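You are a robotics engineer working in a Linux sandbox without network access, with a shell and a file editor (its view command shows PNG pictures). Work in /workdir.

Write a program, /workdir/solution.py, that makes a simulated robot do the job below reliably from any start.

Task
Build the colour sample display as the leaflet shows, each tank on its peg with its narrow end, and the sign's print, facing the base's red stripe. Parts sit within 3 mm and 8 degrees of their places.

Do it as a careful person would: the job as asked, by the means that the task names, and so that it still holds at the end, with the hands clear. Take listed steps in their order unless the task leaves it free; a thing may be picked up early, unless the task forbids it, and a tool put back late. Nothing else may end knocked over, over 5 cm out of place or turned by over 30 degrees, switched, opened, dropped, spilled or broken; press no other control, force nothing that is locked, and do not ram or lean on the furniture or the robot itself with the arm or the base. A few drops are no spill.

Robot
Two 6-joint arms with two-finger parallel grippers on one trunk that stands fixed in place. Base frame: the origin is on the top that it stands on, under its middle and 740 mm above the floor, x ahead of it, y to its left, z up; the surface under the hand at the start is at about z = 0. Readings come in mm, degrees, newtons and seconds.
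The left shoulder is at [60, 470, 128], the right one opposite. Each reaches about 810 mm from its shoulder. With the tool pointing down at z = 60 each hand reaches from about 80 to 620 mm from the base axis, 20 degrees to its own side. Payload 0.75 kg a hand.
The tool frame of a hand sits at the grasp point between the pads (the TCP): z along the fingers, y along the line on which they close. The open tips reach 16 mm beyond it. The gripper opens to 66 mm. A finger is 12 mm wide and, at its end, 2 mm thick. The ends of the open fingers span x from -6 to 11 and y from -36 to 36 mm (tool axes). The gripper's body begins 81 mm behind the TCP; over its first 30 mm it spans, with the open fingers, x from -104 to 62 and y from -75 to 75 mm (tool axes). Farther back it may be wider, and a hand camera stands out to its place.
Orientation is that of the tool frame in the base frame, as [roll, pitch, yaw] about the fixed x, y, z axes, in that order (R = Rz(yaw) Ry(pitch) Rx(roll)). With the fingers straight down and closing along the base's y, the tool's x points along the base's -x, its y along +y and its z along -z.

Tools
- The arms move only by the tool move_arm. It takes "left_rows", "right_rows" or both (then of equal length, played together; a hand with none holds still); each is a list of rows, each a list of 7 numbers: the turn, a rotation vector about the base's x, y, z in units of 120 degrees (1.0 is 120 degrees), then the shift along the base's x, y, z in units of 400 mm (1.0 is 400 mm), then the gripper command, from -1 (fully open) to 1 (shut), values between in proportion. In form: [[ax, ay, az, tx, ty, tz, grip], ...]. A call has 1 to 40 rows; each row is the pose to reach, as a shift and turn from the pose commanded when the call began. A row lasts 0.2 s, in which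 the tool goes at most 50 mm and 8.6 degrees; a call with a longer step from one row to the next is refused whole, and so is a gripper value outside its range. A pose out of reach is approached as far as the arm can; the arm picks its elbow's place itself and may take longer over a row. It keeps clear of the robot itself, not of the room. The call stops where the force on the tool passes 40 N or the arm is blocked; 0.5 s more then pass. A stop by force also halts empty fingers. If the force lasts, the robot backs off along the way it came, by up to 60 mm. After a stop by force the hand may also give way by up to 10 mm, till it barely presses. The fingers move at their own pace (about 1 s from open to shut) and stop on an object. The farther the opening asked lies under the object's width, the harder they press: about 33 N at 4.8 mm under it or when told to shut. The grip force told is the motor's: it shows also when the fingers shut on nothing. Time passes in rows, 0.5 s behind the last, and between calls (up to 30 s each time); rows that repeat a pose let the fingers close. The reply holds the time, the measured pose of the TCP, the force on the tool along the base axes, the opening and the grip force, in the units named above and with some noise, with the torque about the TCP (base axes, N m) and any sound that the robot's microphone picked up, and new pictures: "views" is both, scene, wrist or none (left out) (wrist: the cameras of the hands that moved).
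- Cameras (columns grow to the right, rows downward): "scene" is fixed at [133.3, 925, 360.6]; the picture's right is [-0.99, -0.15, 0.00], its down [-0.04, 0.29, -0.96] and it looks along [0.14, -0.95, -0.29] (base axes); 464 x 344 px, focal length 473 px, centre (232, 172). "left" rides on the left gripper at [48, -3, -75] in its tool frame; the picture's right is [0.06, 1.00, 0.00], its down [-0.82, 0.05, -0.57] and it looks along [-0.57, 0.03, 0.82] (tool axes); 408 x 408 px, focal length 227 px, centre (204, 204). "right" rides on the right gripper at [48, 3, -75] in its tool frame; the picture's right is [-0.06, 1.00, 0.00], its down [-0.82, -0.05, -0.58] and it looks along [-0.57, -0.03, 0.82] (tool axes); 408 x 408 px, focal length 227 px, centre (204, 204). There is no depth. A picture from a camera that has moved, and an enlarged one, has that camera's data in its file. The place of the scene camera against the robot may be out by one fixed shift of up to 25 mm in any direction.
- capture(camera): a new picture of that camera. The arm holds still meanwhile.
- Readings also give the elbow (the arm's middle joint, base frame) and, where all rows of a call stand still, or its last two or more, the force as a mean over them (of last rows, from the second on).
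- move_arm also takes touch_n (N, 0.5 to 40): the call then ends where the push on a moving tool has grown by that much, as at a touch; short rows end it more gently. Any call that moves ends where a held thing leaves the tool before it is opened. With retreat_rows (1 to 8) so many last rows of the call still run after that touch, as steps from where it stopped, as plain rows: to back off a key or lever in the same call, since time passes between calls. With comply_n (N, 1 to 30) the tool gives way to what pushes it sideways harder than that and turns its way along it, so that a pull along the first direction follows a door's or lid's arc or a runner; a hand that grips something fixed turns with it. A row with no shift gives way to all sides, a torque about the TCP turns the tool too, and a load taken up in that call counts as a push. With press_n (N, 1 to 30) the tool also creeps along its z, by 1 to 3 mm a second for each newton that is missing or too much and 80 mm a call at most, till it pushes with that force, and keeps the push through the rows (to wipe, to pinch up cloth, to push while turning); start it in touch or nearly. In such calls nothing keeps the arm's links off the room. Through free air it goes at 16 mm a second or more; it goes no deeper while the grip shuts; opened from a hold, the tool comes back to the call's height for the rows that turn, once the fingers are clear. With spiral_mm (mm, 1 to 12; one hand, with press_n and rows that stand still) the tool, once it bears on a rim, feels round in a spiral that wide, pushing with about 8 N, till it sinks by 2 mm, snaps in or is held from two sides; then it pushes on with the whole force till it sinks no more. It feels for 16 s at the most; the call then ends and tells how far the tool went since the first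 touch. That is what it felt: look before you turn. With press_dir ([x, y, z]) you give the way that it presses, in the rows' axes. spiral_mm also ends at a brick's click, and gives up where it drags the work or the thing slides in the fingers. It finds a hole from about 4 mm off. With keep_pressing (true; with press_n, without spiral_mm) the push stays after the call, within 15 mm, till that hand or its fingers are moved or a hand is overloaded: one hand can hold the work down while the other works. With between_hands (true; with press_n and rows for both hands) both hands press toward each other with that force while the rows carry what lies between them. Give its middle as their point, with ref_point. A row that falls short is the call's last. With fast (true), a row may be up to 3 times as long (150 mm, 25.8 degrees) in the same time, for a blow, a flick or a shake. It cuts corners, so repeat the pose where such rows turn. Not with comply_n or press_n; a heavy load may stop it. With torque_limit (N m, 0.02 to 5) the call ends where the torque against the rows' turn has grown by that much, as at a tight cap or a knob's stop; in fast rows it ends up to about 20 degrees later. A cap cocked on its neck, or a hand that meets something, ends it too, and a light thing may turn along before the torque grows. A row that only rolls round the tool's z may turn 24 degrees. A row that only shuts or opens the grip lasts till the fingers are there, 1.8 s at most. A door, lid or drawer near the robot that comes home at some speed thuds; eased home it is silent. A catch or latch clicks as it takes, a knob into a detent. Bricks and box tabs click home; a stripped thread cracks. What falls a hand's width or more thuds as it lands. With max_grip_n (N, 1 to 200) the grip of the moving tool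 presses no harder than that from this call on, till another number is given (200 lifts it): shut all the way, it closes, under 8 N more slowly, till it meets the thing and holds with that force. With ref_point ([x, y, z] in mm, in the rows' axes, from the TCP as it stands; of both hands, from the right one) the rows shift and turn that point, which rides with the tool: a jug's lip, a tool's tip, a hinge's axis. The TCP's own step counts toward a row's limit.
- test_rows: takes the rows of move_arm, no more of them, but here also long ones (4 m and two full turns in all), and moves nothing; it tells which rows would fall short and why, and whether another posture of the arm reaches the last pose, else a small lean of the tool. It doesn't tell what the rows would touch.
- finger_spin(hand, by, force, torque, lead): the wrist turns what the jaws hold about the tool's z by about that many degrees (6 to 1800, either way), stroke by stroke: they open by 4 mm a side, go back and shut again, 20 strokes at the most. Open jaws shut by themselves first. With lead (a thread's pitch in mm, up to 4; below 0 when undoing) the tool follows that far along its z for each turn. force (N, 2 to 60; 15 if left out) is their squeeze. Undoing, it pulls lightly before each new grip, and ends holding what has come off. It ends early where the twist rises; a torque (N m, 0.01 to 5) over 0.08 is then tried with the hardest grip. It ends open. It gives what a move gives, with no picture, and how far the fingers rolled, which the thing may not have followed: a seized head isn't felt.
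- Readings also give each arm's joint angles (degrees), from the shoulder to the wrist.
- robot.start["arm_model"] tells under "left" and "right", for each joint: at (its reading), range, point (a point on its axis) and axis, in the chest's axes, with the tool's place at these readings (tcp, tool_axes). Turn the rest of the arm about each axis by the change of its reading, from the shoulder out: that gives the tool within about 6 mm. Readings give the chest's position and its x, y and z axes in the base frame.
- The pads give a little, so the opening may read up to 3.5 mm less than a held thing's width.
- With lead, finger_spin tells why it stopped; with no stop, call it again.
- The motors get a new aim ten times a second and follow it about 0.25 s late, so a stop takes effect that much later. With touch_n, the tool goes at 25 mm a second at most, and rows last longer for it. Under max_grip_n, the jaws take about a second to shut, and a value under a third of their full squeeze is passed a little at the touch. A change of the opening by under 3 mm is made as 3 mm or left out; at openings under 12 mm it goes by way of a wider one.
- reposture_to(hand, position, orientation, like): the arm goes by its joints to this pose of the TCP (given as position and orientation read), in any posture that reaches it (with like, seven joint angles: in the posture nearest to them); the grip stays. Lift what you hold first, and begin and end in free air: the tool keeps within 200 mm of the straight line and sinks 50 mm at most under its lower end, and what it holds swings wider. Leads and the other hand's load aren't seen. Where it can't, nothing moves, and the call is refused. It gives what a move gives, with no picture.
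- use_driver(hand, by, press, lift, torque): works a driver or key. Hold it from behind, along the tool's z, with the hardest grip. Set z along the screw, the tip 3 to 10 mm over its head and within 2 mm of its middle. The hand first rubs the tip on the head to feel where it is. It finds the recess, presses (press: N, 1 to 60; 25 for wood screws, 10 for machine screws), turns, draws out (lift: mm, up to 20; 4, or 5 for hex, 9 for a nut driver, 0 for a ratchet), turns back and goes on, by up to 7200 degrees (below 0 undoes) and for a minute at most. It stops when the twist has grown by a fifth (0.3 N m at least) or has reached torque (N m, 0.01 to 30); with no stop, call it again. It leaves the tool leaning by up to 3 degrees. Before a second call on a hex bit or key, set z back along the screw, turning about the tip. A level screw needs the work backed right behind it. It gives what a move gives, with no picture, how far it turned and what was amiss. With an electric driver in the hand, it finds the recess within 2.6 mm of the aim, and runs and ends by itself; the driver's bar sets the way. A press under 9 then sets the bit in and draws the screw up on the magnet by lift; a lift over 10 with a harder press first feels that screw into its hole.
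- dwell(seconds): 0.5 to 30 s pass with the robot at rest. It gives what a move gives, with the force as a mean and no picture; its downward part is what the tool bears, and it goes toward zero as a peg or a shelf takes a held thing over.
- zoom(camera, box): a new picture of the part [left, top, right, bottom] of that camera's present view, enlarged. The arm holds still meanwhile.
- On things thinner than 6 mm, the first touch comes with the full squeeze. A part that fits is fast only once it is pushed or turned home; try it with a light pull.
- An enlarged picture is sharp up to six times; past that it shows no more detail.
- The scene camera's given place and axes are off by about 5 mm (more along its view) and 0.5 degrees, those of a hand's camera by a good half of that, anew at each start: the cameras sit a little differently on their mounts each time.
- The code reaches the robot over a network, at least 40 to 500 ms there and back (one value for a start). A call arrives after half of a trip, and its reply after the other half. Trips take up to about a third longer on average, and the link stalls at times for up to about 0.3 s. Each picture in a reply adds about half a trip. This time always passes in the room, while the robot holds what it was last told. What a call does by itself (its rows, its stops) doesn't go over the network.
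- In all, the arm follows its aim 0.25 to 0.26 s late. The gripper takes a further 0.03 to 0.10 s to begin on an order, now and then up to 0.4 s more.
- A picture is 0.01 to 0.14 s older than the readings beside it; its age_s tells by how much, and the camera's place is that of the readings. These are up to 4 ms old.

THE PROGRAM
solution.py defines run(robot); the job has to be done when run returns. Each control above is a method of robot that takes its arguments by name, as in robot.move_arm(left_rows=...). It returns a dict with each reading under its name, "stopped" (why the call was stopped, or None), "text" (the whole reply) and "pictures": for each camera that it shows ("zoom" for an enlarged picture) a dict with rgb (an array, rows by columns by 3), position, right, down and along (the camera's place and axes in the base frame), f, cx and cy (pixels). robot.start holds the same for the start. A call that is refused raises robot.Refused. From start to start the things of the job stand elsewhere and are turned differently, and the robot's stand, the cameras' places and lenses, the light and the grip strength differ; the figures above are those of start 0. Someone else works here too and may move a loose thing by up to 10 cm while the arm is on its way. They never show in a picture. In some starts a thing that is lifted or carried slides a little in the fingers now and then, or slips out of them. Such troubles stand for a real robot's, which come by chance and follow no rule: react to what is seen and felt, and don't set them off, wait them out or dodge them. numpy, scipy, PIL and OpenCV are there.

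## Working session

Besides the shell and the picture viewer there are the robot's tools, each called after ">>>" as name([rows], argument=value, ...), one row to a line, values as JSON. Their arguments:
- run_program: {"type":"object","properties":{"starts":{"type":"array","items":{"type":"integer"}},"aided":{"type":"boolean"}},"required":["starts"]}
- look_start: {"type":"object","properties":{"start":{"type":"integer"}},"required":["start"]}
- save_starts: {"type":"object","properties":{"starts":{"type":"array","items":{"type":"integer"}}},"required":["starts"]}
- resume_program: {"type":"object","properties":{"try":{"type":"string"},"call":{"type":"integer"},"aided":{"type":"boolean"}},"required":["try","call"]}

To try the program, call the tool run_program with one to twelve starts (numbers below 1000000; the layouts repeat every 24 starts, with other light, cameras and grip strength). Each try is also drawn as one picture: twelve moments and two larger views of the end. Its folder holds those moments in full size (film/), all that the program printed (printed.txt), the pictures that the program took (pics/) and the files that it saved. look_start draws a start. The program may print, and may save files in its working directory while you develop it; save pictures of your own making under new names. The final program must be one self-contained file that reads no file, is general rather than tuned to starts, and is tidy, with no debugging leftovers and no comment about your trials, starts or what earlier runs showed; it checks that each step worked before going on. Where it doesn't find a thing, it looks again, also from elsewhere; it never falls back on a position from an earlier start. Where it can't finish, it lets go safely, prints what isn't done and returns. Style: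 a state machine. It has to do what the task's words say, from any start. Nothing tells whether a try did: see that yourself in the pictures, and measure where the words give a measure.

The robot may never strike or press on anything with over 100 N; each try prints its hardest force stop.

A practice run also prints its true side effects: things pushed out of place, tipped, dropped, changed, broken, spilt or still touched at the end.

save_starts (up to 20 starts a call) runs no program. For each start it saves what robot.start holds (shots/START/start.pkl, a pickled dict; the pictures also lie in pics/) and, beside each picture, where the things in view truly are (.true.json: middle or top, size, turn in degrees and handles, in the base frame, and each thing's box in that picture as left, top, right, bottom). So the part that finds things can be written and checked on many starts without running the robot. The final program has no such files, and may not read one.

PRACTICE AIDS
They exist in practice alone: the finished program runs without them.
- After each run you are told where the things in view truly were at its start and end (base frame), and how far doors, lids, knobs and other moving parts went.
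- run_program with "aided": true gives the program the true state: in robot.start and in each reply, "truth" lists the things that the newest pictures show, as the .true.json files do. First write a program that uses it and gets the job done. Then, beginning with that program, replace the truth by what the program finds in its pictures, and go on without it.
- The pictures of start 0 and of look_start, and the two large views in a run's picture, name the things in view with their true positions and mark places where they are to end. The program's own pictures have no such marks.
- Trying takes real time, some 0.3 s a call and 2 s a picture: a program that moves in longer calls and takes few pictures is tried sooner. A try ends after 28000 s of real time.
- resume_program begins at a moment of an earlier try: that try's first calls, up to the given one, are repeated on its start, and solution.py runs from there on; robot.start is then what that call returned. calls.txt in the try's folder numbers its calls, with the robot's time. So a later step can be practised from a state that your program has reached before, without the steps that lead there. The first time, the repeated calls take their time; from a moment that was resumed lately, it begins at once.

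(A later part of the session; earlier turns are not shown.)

>>> run_program(starts=[32,33,34,35,36,37,38,39,40,41,42,43], aided=true)

```text
start 32: the program ran to its end; ended at 680 s after 401 calls; force stops 0; side effects: none; picture: runs/019_start32/film.png
truly, at the start (base frame, mm): black display base middle [256.0, 36.0, 10.0], turned -149.0 degrees; stepped side panel middle [357.0, 396.0, 64.0], turned -83.0 degrees; stepped side panel middle [351.0, 441.0, 64.0], turned -83.0 degrees; pegged shelf middle [310.0, 213.0, 16.0], turned 178.0 degrees; pegged shelf middle [407.0, -174.0, 23.0], turned 2.0 degrees; red sample tank middle [191.0, -364.0, 13.0], turned 151.0 degrees; orange sample tank middle [626.0, -257.0, 13.0], turned -17.0 degrees; yellow sample tank middle [490.0, -27.0, 13.0], turned -32.0 degrees; green sample tank middle [324.0, -277.0, 13.0], turned 138.0 degrees; blue sample tank middle [113.0, -247.0, 13.0], turned 167.0 degrees; purple sample tank middle [400.0, -341.0, 13.0], turned -117.0 degrees; black sample tank middle [196.0, -450.0, 13.0], turned 162.0 degrees; white sample tank middle [448.0, -434.0, 13.0], turned -75.0 degrees; teal header sign middle [353.0, 350.0, 40.0], turned 7.0 degrees; short black film piece middle [380.0, 612.0, 70.0], turned -180.0 degrees; long black film piece middle [434.0, 693.0, 70.0], turned -180.0 degrees
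truly, at the end (base frame, mm): black display base middle [256.0, 36.0, 10.0], turned -149.0 degrees; stepped side panel middle [358.0, 87.0, 66.0], turned -149.0 degrees; stepped side panel middle [163.0, -31.0, 66.0], turned -148.0 degrees; pegged shelf middle [270.0, 12.0, 95.0], turned 31.0 degrees; pegged shelf middle [238.0, 66.0, 57.0], turned -149.0 degrees; red sample tank middle [191.0, -364.0, 13.0], turned 151.0 degrees; orange sample tank middle [626.0, -257.0, 13.0], turned -17.0 degrees; yellow sample tank middle [490.0, -27.0, 13.0], turned -32.0 degrees; green sample tank middle [324.0, -277.0, 13.0], turned 138.0 degrees; blue sample tank middle [113.0, -247.0, 13.0], turned 167.0 degrees; purple sample tank middle [400.0, -341.0, 13.0], turned -117.0 degrees; black sample tank middle [196.0, -450.0, 13.0], turned 162.0 degrees; white sample tank middle [448.0, -434.0, 13.0], turned -75.0 degrees; teal header sign middle [294.0, -24.0, 132.0], turned -149.0 degrees; teal vinyl stripe middle [402.0, 536.0, 70.0], turned -180.0 degrees; slotted rack middle [347.0, 395.0, 9.0], turned -83.0 degrees

start 33: the program ran to its end; ended at 838 s after 421 calls; force stops 0; side effects: sd rest1 was pushed out of place; picture: runs/019_start33/film.png
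truly, at the start (base frame, mm): black display base middle [273.0, 15.0, 10.0], turned 165.0 degrees; stepped side panel middle [452.0, 401.0, 64.0], turned -98.0 degrees; stepped side panel middle [458.0, 445.0, 64.0], turned -98.0 degrees; pegged shelf middle [429.0, 187.0, 23.0], turned -3.0 degrees; pegged shelf middle [262.0, -172.0, 23.0], turned 4.0 degrees; red sample tank middle [465.0, -376.0, 13.0], turned -110.0 degrees; orange sample tank middle [446.0, -311.0, 13.0], turned -126.0 degrees; yellow sample tank middle [523.0, -264.0, 13.0], turned 153.0 degrees; green sample tank middle [291.0, -423.0, 13.0], turned -10.0 degrees; blue sample tank middle [363.0, -273.0, 13.0], turned -153.0 degrees; purple sample tank middle [618.0, -260.0, 13.0], turned -128.0 degrees; white sample tank middle [486.0, -108.0, 13.0], turned 35.0 degrees; teal header sign middle [436.0, 358.0, 40.0], turned -8.0 degrees; shelf rest middle [352.0, -173.0, 8.0], turned 3.0 degrees; shelf rest middle [385.0, 201.0, 8.0], turned -11.0 degrees; sample display leaflet middle [669.0, 40.0, 133.0], turned -90.0 degrees
truly, at the end (base frame, mm): black display base middle [273.0, 15.0, 10.0], turned 165.0 degrees; stepped side panel middle [381.0, -23.0, 66.0], turned 165.0 degrees; stepped side panel middle [160.0, 36.0, 66.0], turned 165.0 degrees; pegged shelf middle [282.0, 50.0, 57.0], turned 165.0 degrees; pegged shelf middle [266.0, -12.0, 95.0], turned 165.0 degrees; red sample tank middle [465.0, -376.0, 13.0], turned -110.0 degrees; orange sample tank middle [446.0, -311.0, 13.0], turned -126.0 degrees; yellow sample tank middle [523.0, -264.0, 13.0], turned 153.0 degrees; green sample tank middle [291.0, -423.0, 13.0], turned -10.0 degrees; blue sample tank middle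 [363.0, -273.0, 13.0], turned -153.0 degrees; purple sample tank middle [618.0, -260.0, 13.0], turned -128.0 degrees; white sample tank middle [486.0, -108.0, 13.0], turned 35.0 degrees; teal header sign middle [256.0, -53.0, 132.0], turned 165.0 degrees; teal vinyl stripe middle [402.0, 536.0, 70.0], turned -180.0 degrees; short black film piece middle [380.0, 612.0, 70.0], turned -180.0 degrees; slotted rack middle [443.0, 402.0, 9.0], turned -98.0 degrees

start 34: the program ran to its end; ended at 833 s after 484 calls; force stops 0; side effects: none; picture: runs/019_start34/film.png
truly, at the start (base frame, mm): black display base middle [416.0, -7.0, 10.0], turned -76.0 degrees; stepped side panel middle [388.0, 354.0, 64.0], turned -76.0 degrees; stepped side panel middle [377.0, 397.0, 64.0], turned -76.0 degrees; pegged shelf middle [374.0, 206.0, 23.0], turned -4.0 degrees; pegged shelf middle [373.0, -235.0, 23.0], turned 3.0 degrees; red sample tank middle [278.0, -324.0, 13.0], turned 41.0 degrees; orange sample tank middle [466.0, -338.0, 13.0], turned 179.0 degrees; yellow sample tank middle [543.0, -485.0, 13.0], turned -143.0 degrees; green sample tank middle [190.0, -170.0, 13.0], turned -168.0 degrees; blue sample tank middle [411.0, -409.0, 13.0], turned 27.0 degrees; purple sample tank middle [569.0, -298.0, 13.0], turned 98.0 degrees; black sample tank middle [204.0, -419.0, 13.0], turned 163.0 degrees; white sample tank middle [200.0, -65.0, 13.0], turned -70.0 degrees; teal header sign middle [391.0, 308.0, 40.0], turned 14.0 degrees; shelf rest middle [373.0, -235.0, 8.0], turned 3.0 degrees; sample display leaflet middle [659.0, 9.0, 133.0], turned -93.0 degrees
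truly, at the end (base frame, mm): black display base middle [416.0, -7.0, 10.0], turned -76.0 degrees; stepped side panel middle [398.0, 106.0, 66.0], turned -76.0 degrees; stepped side panel middle [451.0, -115.0, 66.0], turned -76.0 degrees; pegged shelf middle [443.0, 0.0, 95.0], turned -77.0 degrees; pegged shelf middle [381.0, -15.0, 57.0], turned -77.0 degrees; red sample tank middle [278.0, -324.0, 13.0], turned 41.0 degrees; orange sample tank middle [466.0, -338.0, 13.0], turned 179.0 degrees; yellow sample tank middle [543.0, -485.0, 13.0], turned -143.0 degrees; green sample tank middle [190.0, -170.0, 13.0], turned -168.0 degrees; blue sample tank middle [411.0, -409.0, 13.0], turned 27.0 degrees; purple sample tank middle [569.0, -298.0, 13.0], turned 98.0 degrees; black sample tank middle [204.0, -419.0, 13.0], turned 163.0 degrees; white sample tank middle [200.0, -65.0, 13.0], turned -70.0 degrees; teal header sign middle [363.0, 337.0, 20.0], turned 15.0 degrees; teal vinyl stripe middle [402.0, 486.0, 70.0], turned -180.0 degrees; short black film piece middle [380.0, 562.0, 70.0], turned -180.0 degrees
Not done: sign, it was not found.

start 35: the program ran to its end; ended at 339 s after 171 calls; force stops 0; side effects: none; picture: runs/019_start35/film.png
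truly, at the start (base frame, mm): black display base middle [216.0, -6.0, 10.0], turned 105.0 degrees; stepped side panel middle [471.0, 362.0, 64.0], turned -97.0 degrees; stepped side panel middle [477.0, 407.0, 64.0], turned -97.0 degrees; pegged shelf middle [383.0, 233.0, 23.0], turned -1.0 degrees; pegged shelf middle [430.0, -51.0, 7.0], turned -91.0 degrees; red sample tank middle [81.0, -276.0, 13.0], turned 19.0 degrees; orange sample tank middle [226.0, -280.0, 13.0], turned 139.0 degrees; yellow sample tank middle [491.0, -489.0, 13.0], turned -46.0 degrees; green sample tank middle [350.0, -514.0, 13.0], turned 22.0 degrees; blue sample tank middle [547.0, -252.0, 13.0], turned 88.0 degrees; purple sample tank middle [351.0, -370.0, 13.0], turned -85.0 degrees; black sample tank middle [320.0, -297.0, 13.0], turned 108.0 degrees; white sample tank middle [597.0, -354.0, 13.0], turned -137.0 degrees; teal header sign middle [457.0, 319.0, 40.0], turned -7.0 degrees; shelf rest middle [380.0, -220.0, 8.0], turned 0.0 degrees; shelf rest middle [383.0, 233.0, 8.0], turned -1.0 degrees
truly, at the end (base frame, mm): black display base middle [216.0, -6.0, 10.0], turned 105.0 degrees; stepped side panel middle [236.0, -118.0, 66.0], turned 104.0 degrees; stepped side panel middle [486.0, 349.0, 52.0], turned -89.0 degrees; pegged shelf middle [383.0, 233.0, 23.0], turned -1.0 degrees; pegged shelf middle [430.0, -51.0, 7.0], turned -91.0 degrees; red sample tank middle [81.0, -276.0, 13.0], turned 19.0 degrees; orange sample tank middle [226.0, -280.0, 13.0], turned 139.0 degrees; yellow sample tank middle [491.0, -489.0, 13.0], turned -46.0 degrees; green sample tank middle [350.0, -514.0, 13.0], turned 22.0 degrees; blue sample tank middle [547.0, -252.0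, 13.0], turned 88.0 degrees; purple sample tank middle [351.0, -370.0, 13.0], turned -85.0 degrees; black sample tank middle [320.0, -297.0, 13.0], turned 108.0 degrees; white sample tank middle [597.0, -354.0, 13.0], turned -137.0 degrees; teal header sign middle [456.0, 317.0, 40.0], turned -7.0 degrees; teal vinyl stripe middle [402.0, 486.0, 70.0], turned -180.0 degrees; short black film piece middle [380.0, 562.0, 70.0], turned -180.0 degrees
Not done: side panel, there is no way to take it to its place.
Not done: shelf, as an earlier step is not done.
Not done: shelf, as an earlier step is not done.
Not done: sign, as an earlier step is not done.

start 36: the program ran to its end; ended at 832 s after 405 calls; force stops 0; side effects: none; picture: runs/019_start36/film.png
truly, at the start (base frame, mm): black display base middle [253.0, -3.0, 10.0], turned 94.0 degrees; stepped side panel middle [326.0, 377.0, 64.0], turned -88.0 degrees; stepped side panel middle [325.0, 422.0, 64.0], turned -88.0 degrees; pegged shelf middle [296.0, 239.0, 23.0], turned -8.0 degrees; pegged shelf middle [462.0, -238.0, 22.0], turned 120.0 degrees; red sample tank middle [390.0, -475.0, 13.0], turned -151.0 degrees; orange sample tank middle [432.0, -46.0, 13.0], turned 16.0 degrees; yellow sample tank middle [672.0, -299.0, 13.0], turned 9.0 degrees; blue sample tank middle [321.0, -353.0, 13.0], turned -54.0 degrees; purple sample tank middle [217.0, -309.0, 13.0], turned 148.0 degrees; black sample tank middle [208.0, -386.0, 13.0], turned -93.0 degrees; white sample tank middle [94.0, -112.0, 13.0], turned -75.0 degrees; teal header sign middle [319.0, 332.0, 40.0], turned 2.0 degrees; shelf rest middle [371.0, -223.0, 8.0], turned 3.0 degrees; slotted rack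 middle [317.0, 377.0, 9.0], turned -88.0 degrees; sample display leaflet middle [669.0, -10.0, 133.0], turned -89.0 degrees
truly, at the end (base frame, mm): black display base middle [253.0, -3.0, 10.0], turned 94.0 degrees; stepped side panel middle [252.0, -117.0, 66.0], turned 94.0 degrees; stepped side panel middle [236.0, 111.0, 66.0], turned 94.0 degrees; pegged shelf middle [289.0, 0.0, 57.0], turned 94.0 degrees; pegged shelf middle [225.0, -4.0, 95.0], turned -86.0 degrees; red sample tank middle [390.0, -475.0, 13.0], turned -151.0 degrees; orange sample tank middle [432.0, -46.0, 13.0], turned 16.0 degrees; yellow sample tank middle [672.0, -299.0, 13.0], turned 9.0 degrees; green sample tank middle [591.0, -431.0, 13.0], turned 143.0 degrees; blue sample tank middle [321.0, -353.0, 13.0], turned -54.0 degrees; purple sample tank middle [217.0, -309.0, 13.0], turned 148.0 degrees; black sample tank middle [208.0, -386.0, 13.0], turned -93.0 degrees; white sample tank middle [94.0, -112.0, 13.0], turned -75.0 degrees; teal header sign middle [183.0, -9.0, 132.0], turned 94.0 degrees; short black film piece middle [380.0, 562.0, 70.0], turned -180.0 degrees; slotted rack middle [316.0, 378.0, 9.0], turned -88.0 degrees

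start 37: the program ran to its end; ended at 716 s after 428 calls; force stops 0; side effects: none; picture: runs/019_start37/film.png
truly, at the start (base frame, mm): black display base middle [279.0, 33.0, 10.0], turned -23.0 degrees; stepped side panel middle [350.0, 407.0, 64.0], turned -75.0 degrees; stepped side panel middle [338.0, 450.0, 64.0], turned -75.0 degrees; pegged shelf middle [237.0, 244.0, 23.0], turned 3.0 degrees; pegged shelf middle [334.0, -204.0, 23.0], turned 1.0 degrees; red sample tank middle [141.0, -209.0, 13.0], turned -99.0 degrees; orange sample tank middle [419.0, -272.0, 13.0], turned 76.0 degrees; yellow sample tank middle [516.0, -437.0, 13.0], turned 89.0 degrees; green sample tank middle [115.0, -296.0, 13.0], turned -113.0 degrees; blue sample tank middle [388.0, -367.0, 13.0], turned -87.0 degrees; purple sample tank middle [224.0, -395.0, 13.0], turned 171.0 degrees; black sample tank middle [254.0, -305.0, 13.0], turned 124.0 degrees; white sample tank middle [526.0, -237.0, 13.0], turned -143.0 degrees; teal header sign middle [353.0, 361.0, 40.0], turned 15.0 degrees; shelf rest middle [334.0, -204.0, 8.0], turned 1.0 degrees; sample display leaflet middle [591.0, 71.0, 133.0], turned -93.0 degrees
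truly, at the end (base frame, mm): black display base middle [279.0, 33.0, 10.0], turned -23.0 degrees; stepped side panel middle [178.0, 86.0, 66.0], turned -23.0 degrees; stepped side panel middle [388.0, -3.0, 66.0], turned -23.0 degrees; pegged shelf middle [265.0, -1.0, 57.0], turned 157.0 degrees; pegged shelf middle [290.0, 58.0, 95.0], turned 157.0 degrees; red sample tank middle [141.0, -209.0, 13.0], turned -99.0 degrees; orange sample tank middle [420.0, -280.0, 13.0], turned 78.0 degrees; yellow sample tank middle [516.0, -437.0, 13.0], turned 89.0 degrees; blue sample tank middle [388.0, -367.0, 13.0], turned -87.0 degrees; purple sample tank middle [224.0, -395.0, 13.0], turned 171.0 degrees; black sample tank middle [254.0, -305.0, 13.0], turned 124.0 degrees; white sample tank middle [526.0, -237.0, 13.0], turned -143.0 degrees; teal header sign middle [343.0, 396.0, 20.0], turned 15.0 degrees; teal vinyl stripe middle [352.0, 536.0, 70.0], turned -180.0 degrees; slotted rack middle [341.0, 404.0, 9.0], turned -75.0 degrees; short black film piece middle [330.0, 612.0, 70.0], turned -180.0 degrees
Not done: sign, it was not found.

start 38: the program ran to its end; ended at 863 s after 471 calls; force stops 0; side effects: none; picture: runs/019_start38/film.png
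truly, at the start (base frame, mm): black display base middle [359.0, 4.0, 10.0], turned -22.0 degrees; stepped side panel middle [485.0, 358.0, 64.0], turned -83.0 degrees; stepped side panel middle [479.0, 403.0, 64.0], turned -83.0 degrees; pegged shelf middle [288.0, 211.0, 21.0], turned -3.0 degrees; pegged shelf middle [352.0, -224.0, 23.0], turned 0.0 degrees; red sample tank middle [216.0, -505.0, 13.0], turned 29.0 degrees; orange sample tank middle [407.0, -460.0, 13.0], turned 151.0 degrees; yellow sample tank middle [594.0, -407.0, 13.0], turned 107.0 degrees; green sample tank middle [218.0, -329.0, 13.0], turned -23.0 degrees; blue sample tank middle [656.0, -288.0, 13.0], turned 167.0 degrees; purple sample tank middle [505.0, -371.0, 13.0], turned 51.0 degrees; black sample tank middle [341.0, -340.0, 13.0], turned -147.0 degrees; white sample tank middle [554.0, -296.0, 13.0], turned 128.0 degrees; teal header sign middle [481.0, 312.0, 40.0], turned 7.0 degrees; shelf rest middle [397.0, 221.0, 8.0], turned -1.0 degrees; shelf rest middle [352.0, -224.0, 8.0], turned 0.0 degrees
truly, at the end (base frame, mm): black display base middle [360.0, 4.0, 10.0], turned -21.0 degrees; stepped side panel middle [257.0, 54.0, 66.0], turned -21.0 degrees; stepped side panel middle [469.0, -30.0, 66.0], turned -21.0 degrees; pegged shelf middle [370.0, 30.0, 95.0], turned -21.0 degrees; pegged shelf middle [347.0, -30.0, 57.0], turned -21.0 degrees; red sample tank middle [216.0, -505.0, 13.0], turned 29.0 degrees; orange sample tank middle [407.0, -460.0, 13.0], turned 151.0 degrees; yellow sample tank middle [594.0, -407.0, 13.0], turned 107.0 degrees; green sample tank middle [218.0, -329.0, 13.0], turned -23.0 degrees; blue sample tank middle [656.0, -288.0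, 13.0], turned 167.0 degrees; purple sample tank middle [505.0, -371.0, 13.0], turned 51.0 degrees; black sample tank middle [341.0, -340.0, 13.0], turned -147.0 degrees; white sample tank middle [554.0, -296.0, 13.0], turned 128.0 degrees; teal header sign middle [487.0, 351.0, 20.0], turned 8.0 degrees; teal vinyl stripe middle [402.0, 486.0, 70.0], turned -180.0 degrees; short black film piece middle [380.0, 562.0, 70.0], turned -180.0 degrees
Not done: sign, it was not found.

start 39: the program ran to its end; ended at 331 s after 172 calls; force stops 0; side effects: none; picture: runs/019_start39/film.png
truly, at the start (base frame, mm): black display base middle [271.0, -20.0, 10.0], turned 63.0 degrees; stepped side panel middle [355.0, 338.0, 64.0], turned -102.0 degrees; stepped side panel middle [364.0, 382.0, 64.0], turned -102.0 degrees; pegged shelf middle [396.0, 195.0, 23.0], turned 3.0 degrees; pegged shelf middle [283.0, -234.0, 22.0], turned -1.0 degrees; red sample tank middle [374.0, -366.0, 13.0], turned -7.0 degrees; orange sample tank middle [632.0, -227.0, 13.0], turned -49.0 degrees; yellow sample tank middle [261.0, -524.0, 13.0], turned -96.0 degrees; green sample tank middle [363.0, -507.0, 13.0], turned 117.0 degrees; blue sample tank middle [230.0, -334.0, 13.0], turned 69.0 degrees; purple sample tank middle [594.0, -331.0, 13.0], turned 139.0 degrees; black sample tank middle [289.0, -400.0, 13.0], turned 113.0 degrees; white sample tank middle [470.0, -58.0, 13.0], turned -163.0 degrees; teal header sign middle [336.0, 296.0, 40.0], turned -12.0 degrees; shelf rest middle [380.0, -220.0, 8.0], turned 0.0 degrees; shelf rest middle [396.0, 195.0, 8.0], turned 3.0 degrees
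truly, at the end (base frame, mm): black display base middle [271.0, -20.0, 10.0], turned 63.0 degrees; stepped side panel middle [211.0, -117.0, 66.0], turned 63.0 degrees; stepped side panel middle [371.0, 429.0, 48.0], turned -100.0 degrees; pegged shelf middle [396.0, 195.0, 23.0], turned 3.0 degrees; pegged shelf middle [283.0, -234.0, 22.0], turned -1.0 degrees; red sample tank middle [374.0, -366.0, 13.0], turned -7.0 degrees; orange sample tank middle [632.0, -227.0, 13.0], turned -49.0 degrees; yellow sample tank middle [261.0, -524.0, 13.0], turned -96.0 degrees; green sample tank middle [363.0, -507.0, 13.0], turned 117.0 degrees; blue sample tank middle [230.0, -334.0, 13.0], turned 69.0 degrees; purple sample tank middle [594.0, -331.0, 13.0], turned 139.0 degrees; black sample tank middle [289.0, -400.0, 13.0], turned 113.0 degrees; white sample tank middle [470.0, -58.0, 13.0], turned -163.0 degrees; teal header sign middle [336.0, 296.0, 40.0], turned -12.0 degrees; teal vinyl stripe middle [402.0, 486.0, 70.0], turned -180.0 degrees; slotted rack middle [346.0, 340.0, 9.0], turned -102.0 degrees
Not done: side panel, there is no way to take it to its place.
Not done: shelf, as an earlier step is not done.
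Not done: shelf, as an earlier step is not done.
Not done: sign, as an earlier step is not done.

start 40: the program ran to its end; ended at 1020 s after 503 calls; force stops 1, the hardest at 40 N; side effects: none; picture: runs/019_start40/film.png
truly, at the start (base frame, mm): black display base middle [276.0, -3.0, 10.0], turned 48.0 degrees; stepped side panel middle [340.0, 364.0, 64.0], turned -81.0 degrees; stepped side panel middle [333.0, 409.0, 64.0], turned -81.0 degrees; pegged shelf middle [423.0, 234.0, 17.0], turned 1.0 degrees; pegged shelf middle [399.0, -229.0, 23.0], turned -1.0 degrees; red sample tank middle [518.0, -479.0, 13.0], turned -146.0 degrees; orange sample tank middle [251.0, -419.0, 13.0], turned 8.0 degrees; yellow sample tank middle [142.0, -239.0, 13.0], turned 90.0 degrees; green sample tank middle [292.0, -304.0, 13.0], turned 99.0 degrees; blue sample tank middle [531.0, -383.0, 13.0], turned 10.0 degrees; purple sample tank middle [696.0, -301.0, 13.0], turned 167.0 degrees; black sample tank middle [402.0, -361.0, 13.0], turned 31.0 degrees; white sample tank middle [480.0, -343.0, 13.0], turned 3.0 degrees; teal header sign middle [338.0, 319.0, 40.0], turned 9.0 degrees; teal vinyl stripe middle [402.0, 486.0, 70.0], turned -180.0 degrees; short black film piece middle [380.0, 562.0, 70.0], turned -180.0 degrees
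truly, at the end (base frame, mm): black display base middle [276.0, -3.0, 10.0], turned 48.0 degrees; stepped side panel middle [192.0, -82.0, 66.0], turned 48.0 degrees; stepped side panel middle [345.0, 88.0, 66.0], turned 48.0 degrees; pegged shelf middle [254.0, 16.0, 95.0], turned 48.0 degrees; pegged shelf middle [302.0, -26.0, 57.0], turned -132.0 degrees; red sample tank middle [518.0, -479.0, 13.0], turned -146.0 degrees; orange sample tank middle [251.0, -419.0, 13.0], turned 8.0 degrees; yellow sample tank middle [142.0, -239.0, 13.0], turned 90.0 degrees; green sample tank middle [292.0, -304.0, 13.0], turned 99.0 degrees; blue sample tank middle [531.0, -383.0, 13.0], turned 10.0 degrees; purple sample tank middle [696.0, -301.0, 13.0], turned 167.0 degrees; black sample tank middle [402.0, -361.0, 13.0], turned 31.0 degrees; white sample tank middle [480.0, -343.0, 13.0], turned 3.0 degrees; teal header sign middle [341.0, 305.0, 48.0], turned 9.0 degrees; teal vinyl stripe middle [402.0, 486.0, 70.0], turned -180.0 degrees; short black film piece middle [380.0, 562.0, 70.0], turned 180.0 degrees
Not done: sign, it was not found.

start 41: the program ran to its end; ended at 985 s after 485 calls; force stops 0; side effects: none; picture: runs/019_start41/film.png
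truly, at the start (base frame, mm): black display base middle [293.0, 31.0, 10.0], turned -80.0 degrees; stepped side panel middle [316.0, 413.0, 64.0], turned -87.0 degrees; stepped side panel middle [314.0, 458.0, 64.0], turned -87.0 degrees; pegged shelf middle [280.0, 254.0, 23.0], turned -5.0 degrees; pegged shelf middle [391.0, -185.0, 23.0], turned 3.0 degrees; red sample tank middle [639.0, -210.0, 13.0], turned 110.0 degrees; orange sample tank middle [53.0, -188.0, 13.0], turned 151.0 degrees; yellow sample tank middle [484.0, -406.0, 13.0], turned -5.0 degrees; blue sample tank middle [149.0, -201.0, 13.0], turned -52.0 degrees; purple sample tank middle [464.0, -30.0, 13.0], turned 112.0 degrees; black sample tank middle [324.0, -308.0, 13.0], turned 11.0 degrees; white sample tank middle [421.0, -370.0, 13.0], turned 46.0 degrees; teal header sign middle [310.0, 368.0, 40.0], turned 3.0 degrees; shelf rest middle [391.0, -185.0, 8.0], turned 3.0 degrees; shelf rest middle [352.0, 238.0, 8.0], turned -11.0 degrees; sample display leaflet middle [641.0, 89.0, 133.0], turned -94.0 degrees
truly, at the end (base frame, mm): black display base middle [294.0, 31.0, 10.0], turned -80.0 degrees; stepped side panel middle [282.0, 145.0, 66.0], turned -80.0 degrees; stepped side panel middle [323.0, -80.0, 66.0], turned -80.0 degrees; pegged shelf middle [322.0, 36.0, 87.0], turned -80.0 degrees; pegged shelf middle [259.0, 24.0, 57.0], turned -80.0 degrees; red sample tank middle [639.0, -210.0, 13.0], turned 110.0 degrees; orange sample tank middle [53.0, -188.0, 13.0], turned 151.0 degrees; yellow sample tank middle [484.0, -406.0, 13.0], turned -5.0 degrees; green sample tank middle [237.0, -328.0, 13.0], turned 32.0 degrees; blue sample tank middle [149.0, -201.0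, 13.0], turned -52.0 degrees; purple sample tank middle [464.0, -30.0, 13.0], turned 112.0 degrees; black sample tank middle [324.0, -308.0, 13.0], turned 11.0 degrees; white sample tank middle [421.0, -370.0, 13.0], turned 46.0 degrees; teal header sign middle [307.0, 402.0, 20.0], turned 3.0 degrees; teal vinyl stripe middle [402.0, 536.0, 70.0], turned -180.0 degrees; slotted rack middle [307.0, 413.0, 9.0], turned -87.0 degrees
Not done: sign, it was not found.

start 42: the program ran to its end; ended at 627 s after 366 calls; force stops 0; side effects: none; picture: runs/019_start42/film.png
truly, at the start (base frame, mm): black display base middle [358.0, -23.0, 10.0], turned -85.0 degrees; stepped side panel middle [378.0, 382.0, 64.0], turned -90.0 degrees; stepped side panel middle [378.0, 427.0, 64.0], turned -90.0 degrees; pegged shelf middle [331.0, 216.0, 23.0], turned 9.0 degrees; pegged shelf middle [424.0, -221.0, 23.0], turned 0.0 degrees; red sample tank middle [352.0, -364.0, 13.0], turned 76.0 degrees; orange sample tank middle [558.0, -305.0, 13.0], turned 149.0 degrees; yellow sample tank middle [344.0, -504.0, 13.0], turned 90.0 degrees; green sample tank middle [208.0, -166.0, 13.0], turned -123.0 degrees; blue sample tank middle [473.0, -424.0, 13.0], turned 14.0 degrees; purple sample tank middle [512.0, -105.0, 13.0], turned -132.0 degrees; black sample tank middle [372.0, -303.0, 13.0], turned -104.0 degrees; white sample tank middle [104.0, -340.0, 13.0], turned 49.0 degrees; teal header sign middle [369.0, 337.0, 40.0], turned 0.0 degrees; shelf rest middle [347.0, 233.0, 8.0], turned 15.0 degrees; shelf rest middle [424.0, -221.0, 8.0], turned 0.0 degrees
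truly, at the end (base frame, mm): black display base middle [358.0, -23.0, 10.0], turned -85.0 degrees; stepped side panel middle [357.0, 92.0, 66.0], turned -85.0 degrees; stepped side panel middle [378.0, -136.0, 66.0], turned -85.0 degrees; pegged shelf middle [387.0, -21.0, 95.0], turned 95.0 degrees; pegged shelf middle [323.0, -26.0, 57.0], turned 95.0 degrees; red sample tank middle [352.0, -364.0, 13.0], turned 76.0 degrees; orange sample tank middle [558.0, -305.0, 13.0], turned 149.0 degrees; yellow sample tank middle [344.0, -504.0, 13.0], turned 90.0 degrees; green sample tank middle [208.0, -166.0, 13.0], turned -123.0 degrees; blue sample tank middle [473.0, -424.0, 13.0], turned 14.0 degrees; purple sample tank middle [512.0, -105.0, 13.0], turned -132.0 degrees; black sample tank middle [372.0, -303.0, 13.0], turned -104.0 degrees; white sample tank middle [104.0, -340.0, 13.0], turned 49.0 degrees; teal header sign middle [428.0, -16.0, 132.0], turned -85.0 degrees; teal vinyl stripe middle [402.0, 486.0, 70.0], turned -180.0 degrees; short black film piece middle [380.0, 563.0, 70.0], turned -180.0 degrees

start 43: the program ran to its end; ended at 893 s after 484 calls; force stops 0; side effects: none; picture: runs/019_start43/film.png
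truly, at the start (base frame, mm): black display base middle [213.0, -20.0, 10.0], turned -82.0 degrees; stepped side panel middle [338.0, 326.0, 64.0], turned -96.0 degrees; stepped side panel middle [342.0, 371.0, 64.0], turned -96.0 degrees; pegged shelf middle [462.0, 59.0, 7.0], turned 100.0 degrees; pegged shelf middle [303.0, -269.0, 23.0], turned 8.0 degrees; red sample tank middle [651.0, -356.0, 13.0], turned 144.0 degrees; orange sample tank middle [396.0, -159.0, 13.0], turned 90.0 degrees; yellow sample tank middle [461.0, -370.0, 13.0], turned -55.0 degrees; green sample tank middle [168.0, -360.0, 13.0], turned -36.0 degrees; blue sample tank middle [481.0, -255.0, 13.0], turned -154.0 degrees; purple sample tank middle [419.0, -453.0, 13.0], turned -39.0 degrees; black sample tank middle [264.0, -391.0, 13.0], turned -53.0 degrees; white sample tank middle [498.0, -446.0, 13.0], turned 73.0 degrees; teal header sign middle [325.0, 282.0, 40.0], turned -6.0 degrees; shelf rest middle [303.0, -269.0, 8.0], turned 8.0 degrees; shelf rest middle [352.0, 208.0, 8.0], turned -4.0 degrees
truly, at the end (base frame, mm): black display base middle [213.0, -20.0, 10.0], turned -82.0 degrees; stepped side panel middle [206.0, 94.0, 66.0], turned -82.0 degrees; stepped side panel middle [239.0, -131.0, 66.0], turned -82.0 degrees; pegged shelf middle [178.0, -25.0, 57.0], turned 98.0 degrees; pegged shelf middle [242.0, -16.0, 87.0], turned 98.0 degrees; red sample tank middle [651.0, -356.0, 13.0], turned 144.0 degrees; yellow sample tank middle [461.0, -370.0, 13.0], turned -55.0 degrees; green sample tank middle [168.0, -360.0, 13.0], turned -36.0 degrees; blue sample tank middle [481.0, -255.0, 13.0], turned -154.0 degrees; purple sample tank middle [419.0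, -453.0, 13.0], turned -39.0 degrees; black sample tank middle [264.0, -391.0, 13.0], turned -53.0 degrees; white sample tank middle [498.0, -446.0, 13.0], turned 73.0 degrees; teal header sign middle [332.0, 316.0, 20.0], turned -6.0 degrees; teal vinyl stripe middle [402.0, 486.0, 70.0], turned -180.0 degrees; short black film piece middle [380.0, 562.0, 70.0], turned -180.0 degrees; slotted rack middle [329.0, 326.0, 9.0], turned -96.0 degrees
Not done: sign, it was not found.
```

```bash
cd /workdir; wc -l src/*; cat src/a_geom.py src/b_shapes.py
```

```text
   124 src/a_geom.py
   215 src/b_shapes.py
   282 src/c_fit.py
   324 src/d_arm.py
   178 src/e_find.py
   200 src/f_cell.py
    71 src/g_calibrate.py
   282 src/h_scout.py
   254 src/i_plan.py
   139 src/j_gauge.py
   177 src/k_hands.py
   169 src/l_builder.py
  2415 total
"""Builds the colour sample display with two soft arms and their hand cameras.

The arms first calibrate themselves on the base. Every part is then found by its colour, measured by fitting its
outline, picked, measured again against its seat, crept into place and checked. Builder holds the state machine.
"""
import collections
import copy
import itertools

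import cv2
import numpy as np
from scipy.linalg import block_diag, eigh
from scipy.optimize import least_squares
from scipy.spatial import ConvexHull
from scipy.spatial.transform import Rotation

cv2.setNumThreads(1)

# ----------------------------------------------------------------------------------------------
# Rigid motions. A pose is a 4x4 matrix, lengths are in mm, angles in degrees.
# ----------------------------------------------------------------------------------------------
X, Y, Z = np.eye(3)
RAD = np.pi / 180


def turn_about(axis, angle):
    angle = np.asarray(angle) * RAD
    i, j = (axis + 1) % 3, (axis + 2) % 3
    R = np.zeros(angle.shape + (3, 3))
    R[..., axis, axis] = 1
    R[..., i, i] = R[..., j, j] = np.cos(angle)
    R[..., j, i] = np.sin(angle)
    R[..., i, j] = -R[..., j, i]
    return R


def rx(angle):
    return turn_about(0, angle)


def ry(angle):
    return turn_about(1, angle)


def rz(angle):
    return turn_about(2, angle)


def pose(p=(0, 0, 0), R=np.eye(3)):
    T = np.zeros(np.broadcast_shapes(np.shape(p)[:-1], R.shape[:-2]) + (4, 4))
    T[..., :3, :3], T[..., :3, 3], T[..., 3, 3] = R, p, 1
    return T


def inv(T):
    return np.linalg.inv(T)


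def apply(T, points):
    shift = T[:3, 3] if T.ndim == 2 else T[:, None, :3, 3]
    return np.asarray(points, float) @ np.swapaxes(T[..., :3, :3], -1, -2) + shift


def nudge(T, x):
    """T turned by x[:3] about its own origin and shifted by x[3:], both in the outer axes."""
    return pose(T[..., :3, 3] + x[..., 3:], Rotation.from_rotvec(x[..., :3], degrees=True).as_matrix() @ T[..., :3, :3])


def motion(x, origin):
    """The motion that turns by x[:3] about origin and shifts by x[3:]."""
    return nudge(pose(origin), x) @ pose(-origin)


def difference(A, B):
    """The x for which nudge(B, x) is A."""
    turn = Rotation.from_matrix(A[..., :3, :3] @ np.swapaxes(B[..., :3, :3], -1, -2)).as_rotvec(degrees=True)
    return np.concatenate([turn, A[..., :3, 3] - B[..., :3, 3]], -1)


def shifted(T, shift):
    return pose(shift) @ T


def norm(v):
    return float(np.linalg.norm(v))


def unit(v):
    return v / (np.linalg.norm(v, axis=-1, keepdims=True) + 1e-12)


def yaw_of(T):
    return np.degrees(np.arctan2(T[1, 0] - T[0, 1], T[0, 0] + T[1, 1]))


def tilt_of(T):
    return np.degrees(np.arccos(np.clip(T[2, 2], -1, 1)))


def level(T):
    """The upright axes that keep the heading of T's x or y, whichever lies flatter."""
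    x, y = T[:3, 0], T[:3, 1]
    return rz(np.degrees(np.arctan2(x[1], x[0]) if abs(x[2]) < abs(y[2]) else np.arctan2(-y[0], y[1])))


def play(T, turn, shift, frame=None):
    """Spread of the pose T: rows of turns and shifts about the axes and origin of frame (else the outer axes)."""
    frame = pose(T[:3, 3]) if frame is None else frame
    axes = frame[:3, :3].T
    turns = axes * np.broadcast_to(turn, 3)[:, None]
    shifts = axes * np.broadcast_to(shift, 3)[:, None]
    return np.block([[turns, np.cross(turns * RAD, T[:3, 3] - frame[:3, 3])], [np.zeros((3, 3)), shifts]])


def grid(*axes):
    return np.array(list(itertools.product(*axes)), float)


def upright(yaw, lean=0.0, roll=0.0):
    """Tool axes with the fingers down and the camera looking towards yaw; lean tips the fingers that way."""
    return rz(yaw) @ ry(-lean) @ rx(roll) @ np.diag([-1.0, 1, -1])


HALF_TURN = pose(R=rz(180))


# ----------------------------------------------------------------------------------------------
# The shapes of the things. All parts stand square to the base when built: the stripe is at -y.
# ----------------------------------------------------------------------------------------------
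def ring(corners):
    corners = np.asarray(corners, float)
    return list(zip(corners, np.roll(corners, -1, 0)))


def rectangle(x, y, z, half_x, half_y):
    return np.array([(x + i * half_x, y + j * half_y, z) for i, j in ((-1, -1), (1, -1), (1, 1), (-1, 1))], float)


def rounded(z, half_x, half_y, radius):
    """The straight pieces of a rectangle with rounded corners."""
    return ([((radius - half_x, s * half_y, z), (half_x - radius, s * half_y, z)) for s in (-1, 1)]
            + [((s * half_x, radius - half_y, z), (s * half_x, half_y - radius, z)) for s in (-1, 1)])


def prism(near, far):
    return ring(near) + ring(far) + list(zip(near, far))


def stud(x, y, z, half_y, height):
    """Edges and corners of a tab or peg with a chamfered end."""
    foot, neck = rectangle(x, y, z, 3, half_y), rectangle(x, y, z + height - 2 * np.sign(height), 3, half_y)
    end = rectangle(x, y, z + height, 1.6, half_y - 1.4)
    return ring(end) + ring(neck) + list(zip(foot, neck)), np.vstack([foot, neck, end])


class Shape:
    """Straight edges to look for, and convex solids (given by their corners) that hide and block."""

    def __init__(self, edges, solids):
        self.edges, self.solids = np.array(edges, float).reshape(-1, 2, 3), solids
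        self.corners = np.vstack(solids)
        self.box = grid(*zip(self.corners.min(0), self.corners.max(0)))
        self.middle = self.box.mean(0)
        hulls = [ConvexHull(solid) for solid in solids]
        faces = [np.unique(hull.equations.round(4), axis=0) for hull in hulls]
        self.planes = np.array([face[np.arange(max(map(len, faces))) % len(face)] for face in faces])
        skin = np.vstack([np.linspace(a, b, int(norm(b - a) / 9) + 2) for hull in hulls
                          for triangle in hull.points[hull.simplices] for a, b in ring(triangle)])
        skin = np.vstack([self.corners, skin])
        self.skin = skin[np.unique(np.floor(skin / 6), axis=0, return_index=True)[1]]
        runs = self.edges[:, 1] - self.edges[:, 0]
        pieces = np.clip(np.linalg.norm(runs, axis=1) * 3, 6, 500).astype(int)
        self.owner = np.repeat(np.arange(len(runs)), pieces)
        self.first = np.cumsum(pieces) - pieces
        share = (np.arange(pieces.sum()) - self.first[self.owner] + 0.5) / pieces[self.owner]
        self.points = self.edges[self.owner, 0] + share[:, None] * runs[self.owner]
        self.steps = (runs / pieces[:, None])[self.owner]

    def edge_points(self, view, T, spacing):
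        """Points along the edges, about spacing pixels apart and off the corners, with their tangents."""
        lengths = np.linalg.norm(view.project(apply(T, self.points + self.steps / 2))
                                 - view.project(apply(T, self.points - self.steps / 2)), axis=1)
        lengths = np.clip(lengths, 1e-6, 50)
        run = np.cumsum(lengths)
        run -= (run - lengths)[self.first][self.owner]
        total = np.add.reduceat(lengths, self.first)[self.owner]
        centred = (run - total / 2) / spacing
        keep = np.floor(centred) > np.floor(centred - lengths / spacing)
        keep &= abs(run - lengths / 2 - total / 2) < total / 2 - 2.5
        return self.points[keep], unit(self.steps[keep])

    def distances(self, points):
        """No more than the distance of each point from the shape; negative inside."""
        heights = points @ self.planes[:, :, :3].reshape(-1, 3).T + self.planes[:, :, 3].ravel()
        return heights.reshape((len(points),) + self.planes.shape[:2]).max(2).min(1)


class Tank(Shape):
    """A smooth egg with a flat bottom. Its edges are its silhouette, and the filler cap or the bottom and its socket."""

    def __init__(self):
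        angle = (np.arange(64) + 0.5) * np.pi / 32
        c, s = np.cos(angle), np.sin(angle)
        wide = c > 0
        x = 14.75 * np.sign(s) * abs(s) ** np.where(wide, 0.8, 0.93)
        y = np.where(wide, 17.5, -34.5) * abs(c) ** np.where(wide, 0.8, 1.25)
        rings = [np.c_[0.96 * x, 0.977 * (8.5 + y), 0 * x]]
        for rise in (0, 0.25, 0.45, 0.65, 0.85, 1.05, 1.25, 1.42):
            k = np.cos(rise)
            rings.append(np.c_[x * k ** 0.64, 11.3 - 2.8 * k + y * k ** np.where(wide, 0.74, 0.63),
                               np.full(64, 6.65 + 19.6 * np.sin(rise))])
        self.surface = np.vstack(rings)
        self.top = [np.c_[4.15 * c, 9.8 + 4.15 * s, np.full(64, 27)][::2]]
        self.bottom = [rings[0], rectangle(0, 0, 0, 3.4, 8.4)]
        super().__init__([], [np.array(rings)[[0, 2, 5, 7]][:, [0, 7, 16, 25, 31, 38, 47, 56]].reshape(-1, 3)])

    def edge_points(self, view, T, spacing):
        points, tangents = [], []
        facing = unit(view.eye - T[:3, 3]) @ T[:3, 2]
        for cloud in [self.surface] + (self.top if facing > 0.4 else self.bottom if facing < -0.25 else []):
            uv = np.clip(view.project(apply(T, cloud)), -2000, 2000)
            a = cv2.convexHull(uv.astype(np.float32), returnPoints=False)[:, 0]
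            b = np.roll(a, -1)
            lengths = np.linalg.norm(uv[b] - uv[a], axis=1) + 1e-9
            ends = np.cumsum(lengths)
            marks = np.arange(0, ends[-1], spacing)
            i = np.searchsorted(ends, marks)
            points.append(cloud[b[i]] + ((ends[i] - marks) / lengths[i])[:, None] * (cloud[a[i]] - cloud[b[i]]))
            tangents.append(unit(cloud[b[i]] - cloud[a[i]]))
        return np.vstack(points), np.vstack(tangents)


class Group(Shape):
    """Several bodies, given as (shape, pose), taken as one."""

    def __init__(self, members):
        self.members = members
        super().__init__([], [apply(T, solid) for shape, T in members for solid in shape.solids])

    def edge_points(self, view, T, spacing):
        pieces = [(P, *shape.edge_points(view, T @ P, spacing)) for shape, P in self.members]
        return (np.vstack([apply(P, points) for P, points, _ in pieces]),
                np.vstack([tangents @ P[:3, :3].T for P, _, tangents in pieces]))


def base_shape(open_slots):
    edges = rounded(0, 140, 88, 6) + rounded(-20, 140, 88, 6) + ring(rectangle(0, -78.6, 0.5, 128.7, 5.7))
    for x in open_slots:
        edges += ring(rectangle(x, 8, 0, 3.6, 40.6))
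    return Shape(edges, [grid((-140, 140), (-88, 88), (-20, 0))])


def panel_shape():
    profile = np.array([(0, 39, 0), (0, 73, 0), (0, 73, 104), (0, 64, 104), (0, 63.1, 102.5), (0, 63.1, 76),
                        (0, 58.9, 76), (0, 58.9, 102.5), (0, 58, 104), (0, 49, 104), (0, 49, 68), (0, -13, 68),
                        (0, -13, 30), (0, -73, 30), (0, -73, 0), (0, -41, 0)])
    edges = [(a + x * X, b + x * X) for a, b in zip(profile, profile[1:]) for x in (-3, 3)]
    edges += [(corner - 3 * X, corner + 3 * X) for corner in profile]
    solids = [grid((-3, 3), ys, (0, top)) for ys, top in
              (((-73, 73), 30), ((-13, 73), 68), ((49, 73), 76), ((49, 58.9), 104), ((63.1, 73), 104))]
    for tab in ((-45, 30, 9, 8), (19, 68, 9, 8), (-1, 0, 40, -13)):
        more, solid = stud(0, *tab)
        edges, solids = edges + more, solids + [solid]
    return Shape(edges, solids)


def shelf_shape():
    edges, solids = rounded(0, 127, 28, 3) + rounded(-6, 127, 28, 3), [grid((-127, 127), (-28, 28), (-6, 0))]
    for x in (-114, 114):
        edges += ring(rectangle(x, 0, 0, 3.6, 9.6))
    for x in PEGS:
        more, solid = stud(x, 0, 0, 8, 8.4)
        edges, solids = edges + more + ring(solid[:4]), solids + [solid]
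    return Shape(edges, solids)


def sign_shape():
    bar = [(-105, -1.7, 29.6), (105, -1.7, 29.6), (105, -1.7, 34), (-105, -1.7, 34)]
    return Shape(prism(rectangle(0, 0, 0, 125, 1.5), rectangle(0, 0, 72, 125, 1.5)) + ring(bar),
                 [grid((-125, 125), (-1.5, 1.5), (0, 72))])


def leaflet_shape():
    sheet = np.array([(-210, 0, 3), (210, 0, 3), (210, 183, 264), (-210, 183, 264)])
    return Shape(ring(sheet), [np.vstack([sheet, sheet + (0, 3, -2), rectangle(0, 190, 0, 210, 3)])])


def solid_shape(*solids):
    return Shape([], list(solids))


# The leaflet's rows of tanks, from left to right for someone who faces the stripe.
UPPER_ROW, LOWER_ROW = ('blue', 'purple', 'black', 'white'), ('red', 'orange', 'yellow', 'green')
PEGS, SLOTS = (-81, -27, 27, 81), (-114, 114)
BASE, PANEL, SHELF, SIGN, TANK = base_shape(SLOTS), panel_shape(), shelf_shape(), sign_shape(), Tank()
LEAFLET = leaflet_shape()
RACK = Shape(ring(rectangle(0, 0, 0, 62, 137)), [grid((-62, 62), (-137, 137), (-18, 0))])
BASE_TOP, RACK_TOP = 20.0, 18.0
IN_RACK = pose((0, 9, 0)), pose((-45, 9, 0)), pose((45, 0, -14), rz(90))

# The room: the corners of the table at their farthest, and what stands on it besides the job.
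TABLE = np.array([(-60, -700), (800, 520)])
OCTAGON = np.array([(np.cos(angle), np.sin(angle), 0) for angle in (np.arange(8) + 0.5) * np.pi / 4])
FIXTURES = solid_shape(grid((-150, 55), (-55, 55), (0, 800)),
                       *(np.vstack([radius * OCTAGON + (60, y, z) for z in (0, top)])
                         for y in (-470, 470) for radius, top in ((112, 22), (66, 100))))

# The hand, in tool axes. A finger's y counts from its gripping face.
PAD, TIP = np.array([4.0, 0, 11]), 15.5
FINGER = np.array([(x, y, z) for z, xs, ys in ((TIP, (-1.5, 9.5), (0, 2)), (0, (-7.5, 12.5), (0, 8)),
                                               (-20, (-16, 17.5), (1.5, 18)), (-40, (-23, 25), (3, 26)),
                                               (-55, (-28, 30.5), (4, 28.5)), (-75, (-21, 21), (4, 28.5)))
                   for x in xs for y in ys])
HAND_BOXES = (((-20, 20), (-78, 78), (-107, -75)), ((20, 60), (-12, 12), (-92, -71)),
              ((-118, -36), (-25, 25), (-145, -95)), ((-38, 32), (-32, 32), (-235, -107)))
FOREARM_BOX, UPPER_ARM_BOX = ((-35, 35), (-38, 38), (0, 300)), ((-30, 85), (-45, 45), (-128, 330))


def fingers_at(opening, corners=FINGER):
    return [(corners + opening / 2 * Y) * (1, side, 1) for side in (-1, 1)]


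def packed(box):
    """Spheres (x, y, z, radius) that fill a box."""
    radius = 0.6 * min(high - low for low, high in box)
    axes = [np.linspace(low + 0.7 * radius, high - 0.7 * radius, int((high - low) / radius - 0.4) + 1)
            if high - low > 2 * radius else [(low + high) / 2] for low, high in box]
    return grid(*axes, [radius])


FINGER_SKIN = np.vstack([np.linspace(FINGER[k], FINGER[k + 4], 4, endpoint=False) for k in range(20)])
HAND_SPHERES = np.vstack([packed(box) for box in HAND_BOXES])
HAND_BODY = solid_shape(*(grid(*box) for box in HAND_BOXES))
ONE_FINGER = solid_shape(FINGER)
LINKS = [(solid_shape(grid(*box)), packed(box)) for box in (UPPER_ARM_BOX, FOREARM_BOX)]
ELBOW_SPHERES = LINKS[0][1][LINKS[0][1][:, 2] > 150]

# The robot keeps these spheres on a hand out of a drum (radius, top) round its arm's foot.
GUARD_SPHERES, GUARD_DRUM = np.array([(5, -31, 2, 21), (5, 31, 2, 21), (0, -37, -57, 44), (0, 37, -57, 44)]), (103, 81)
```

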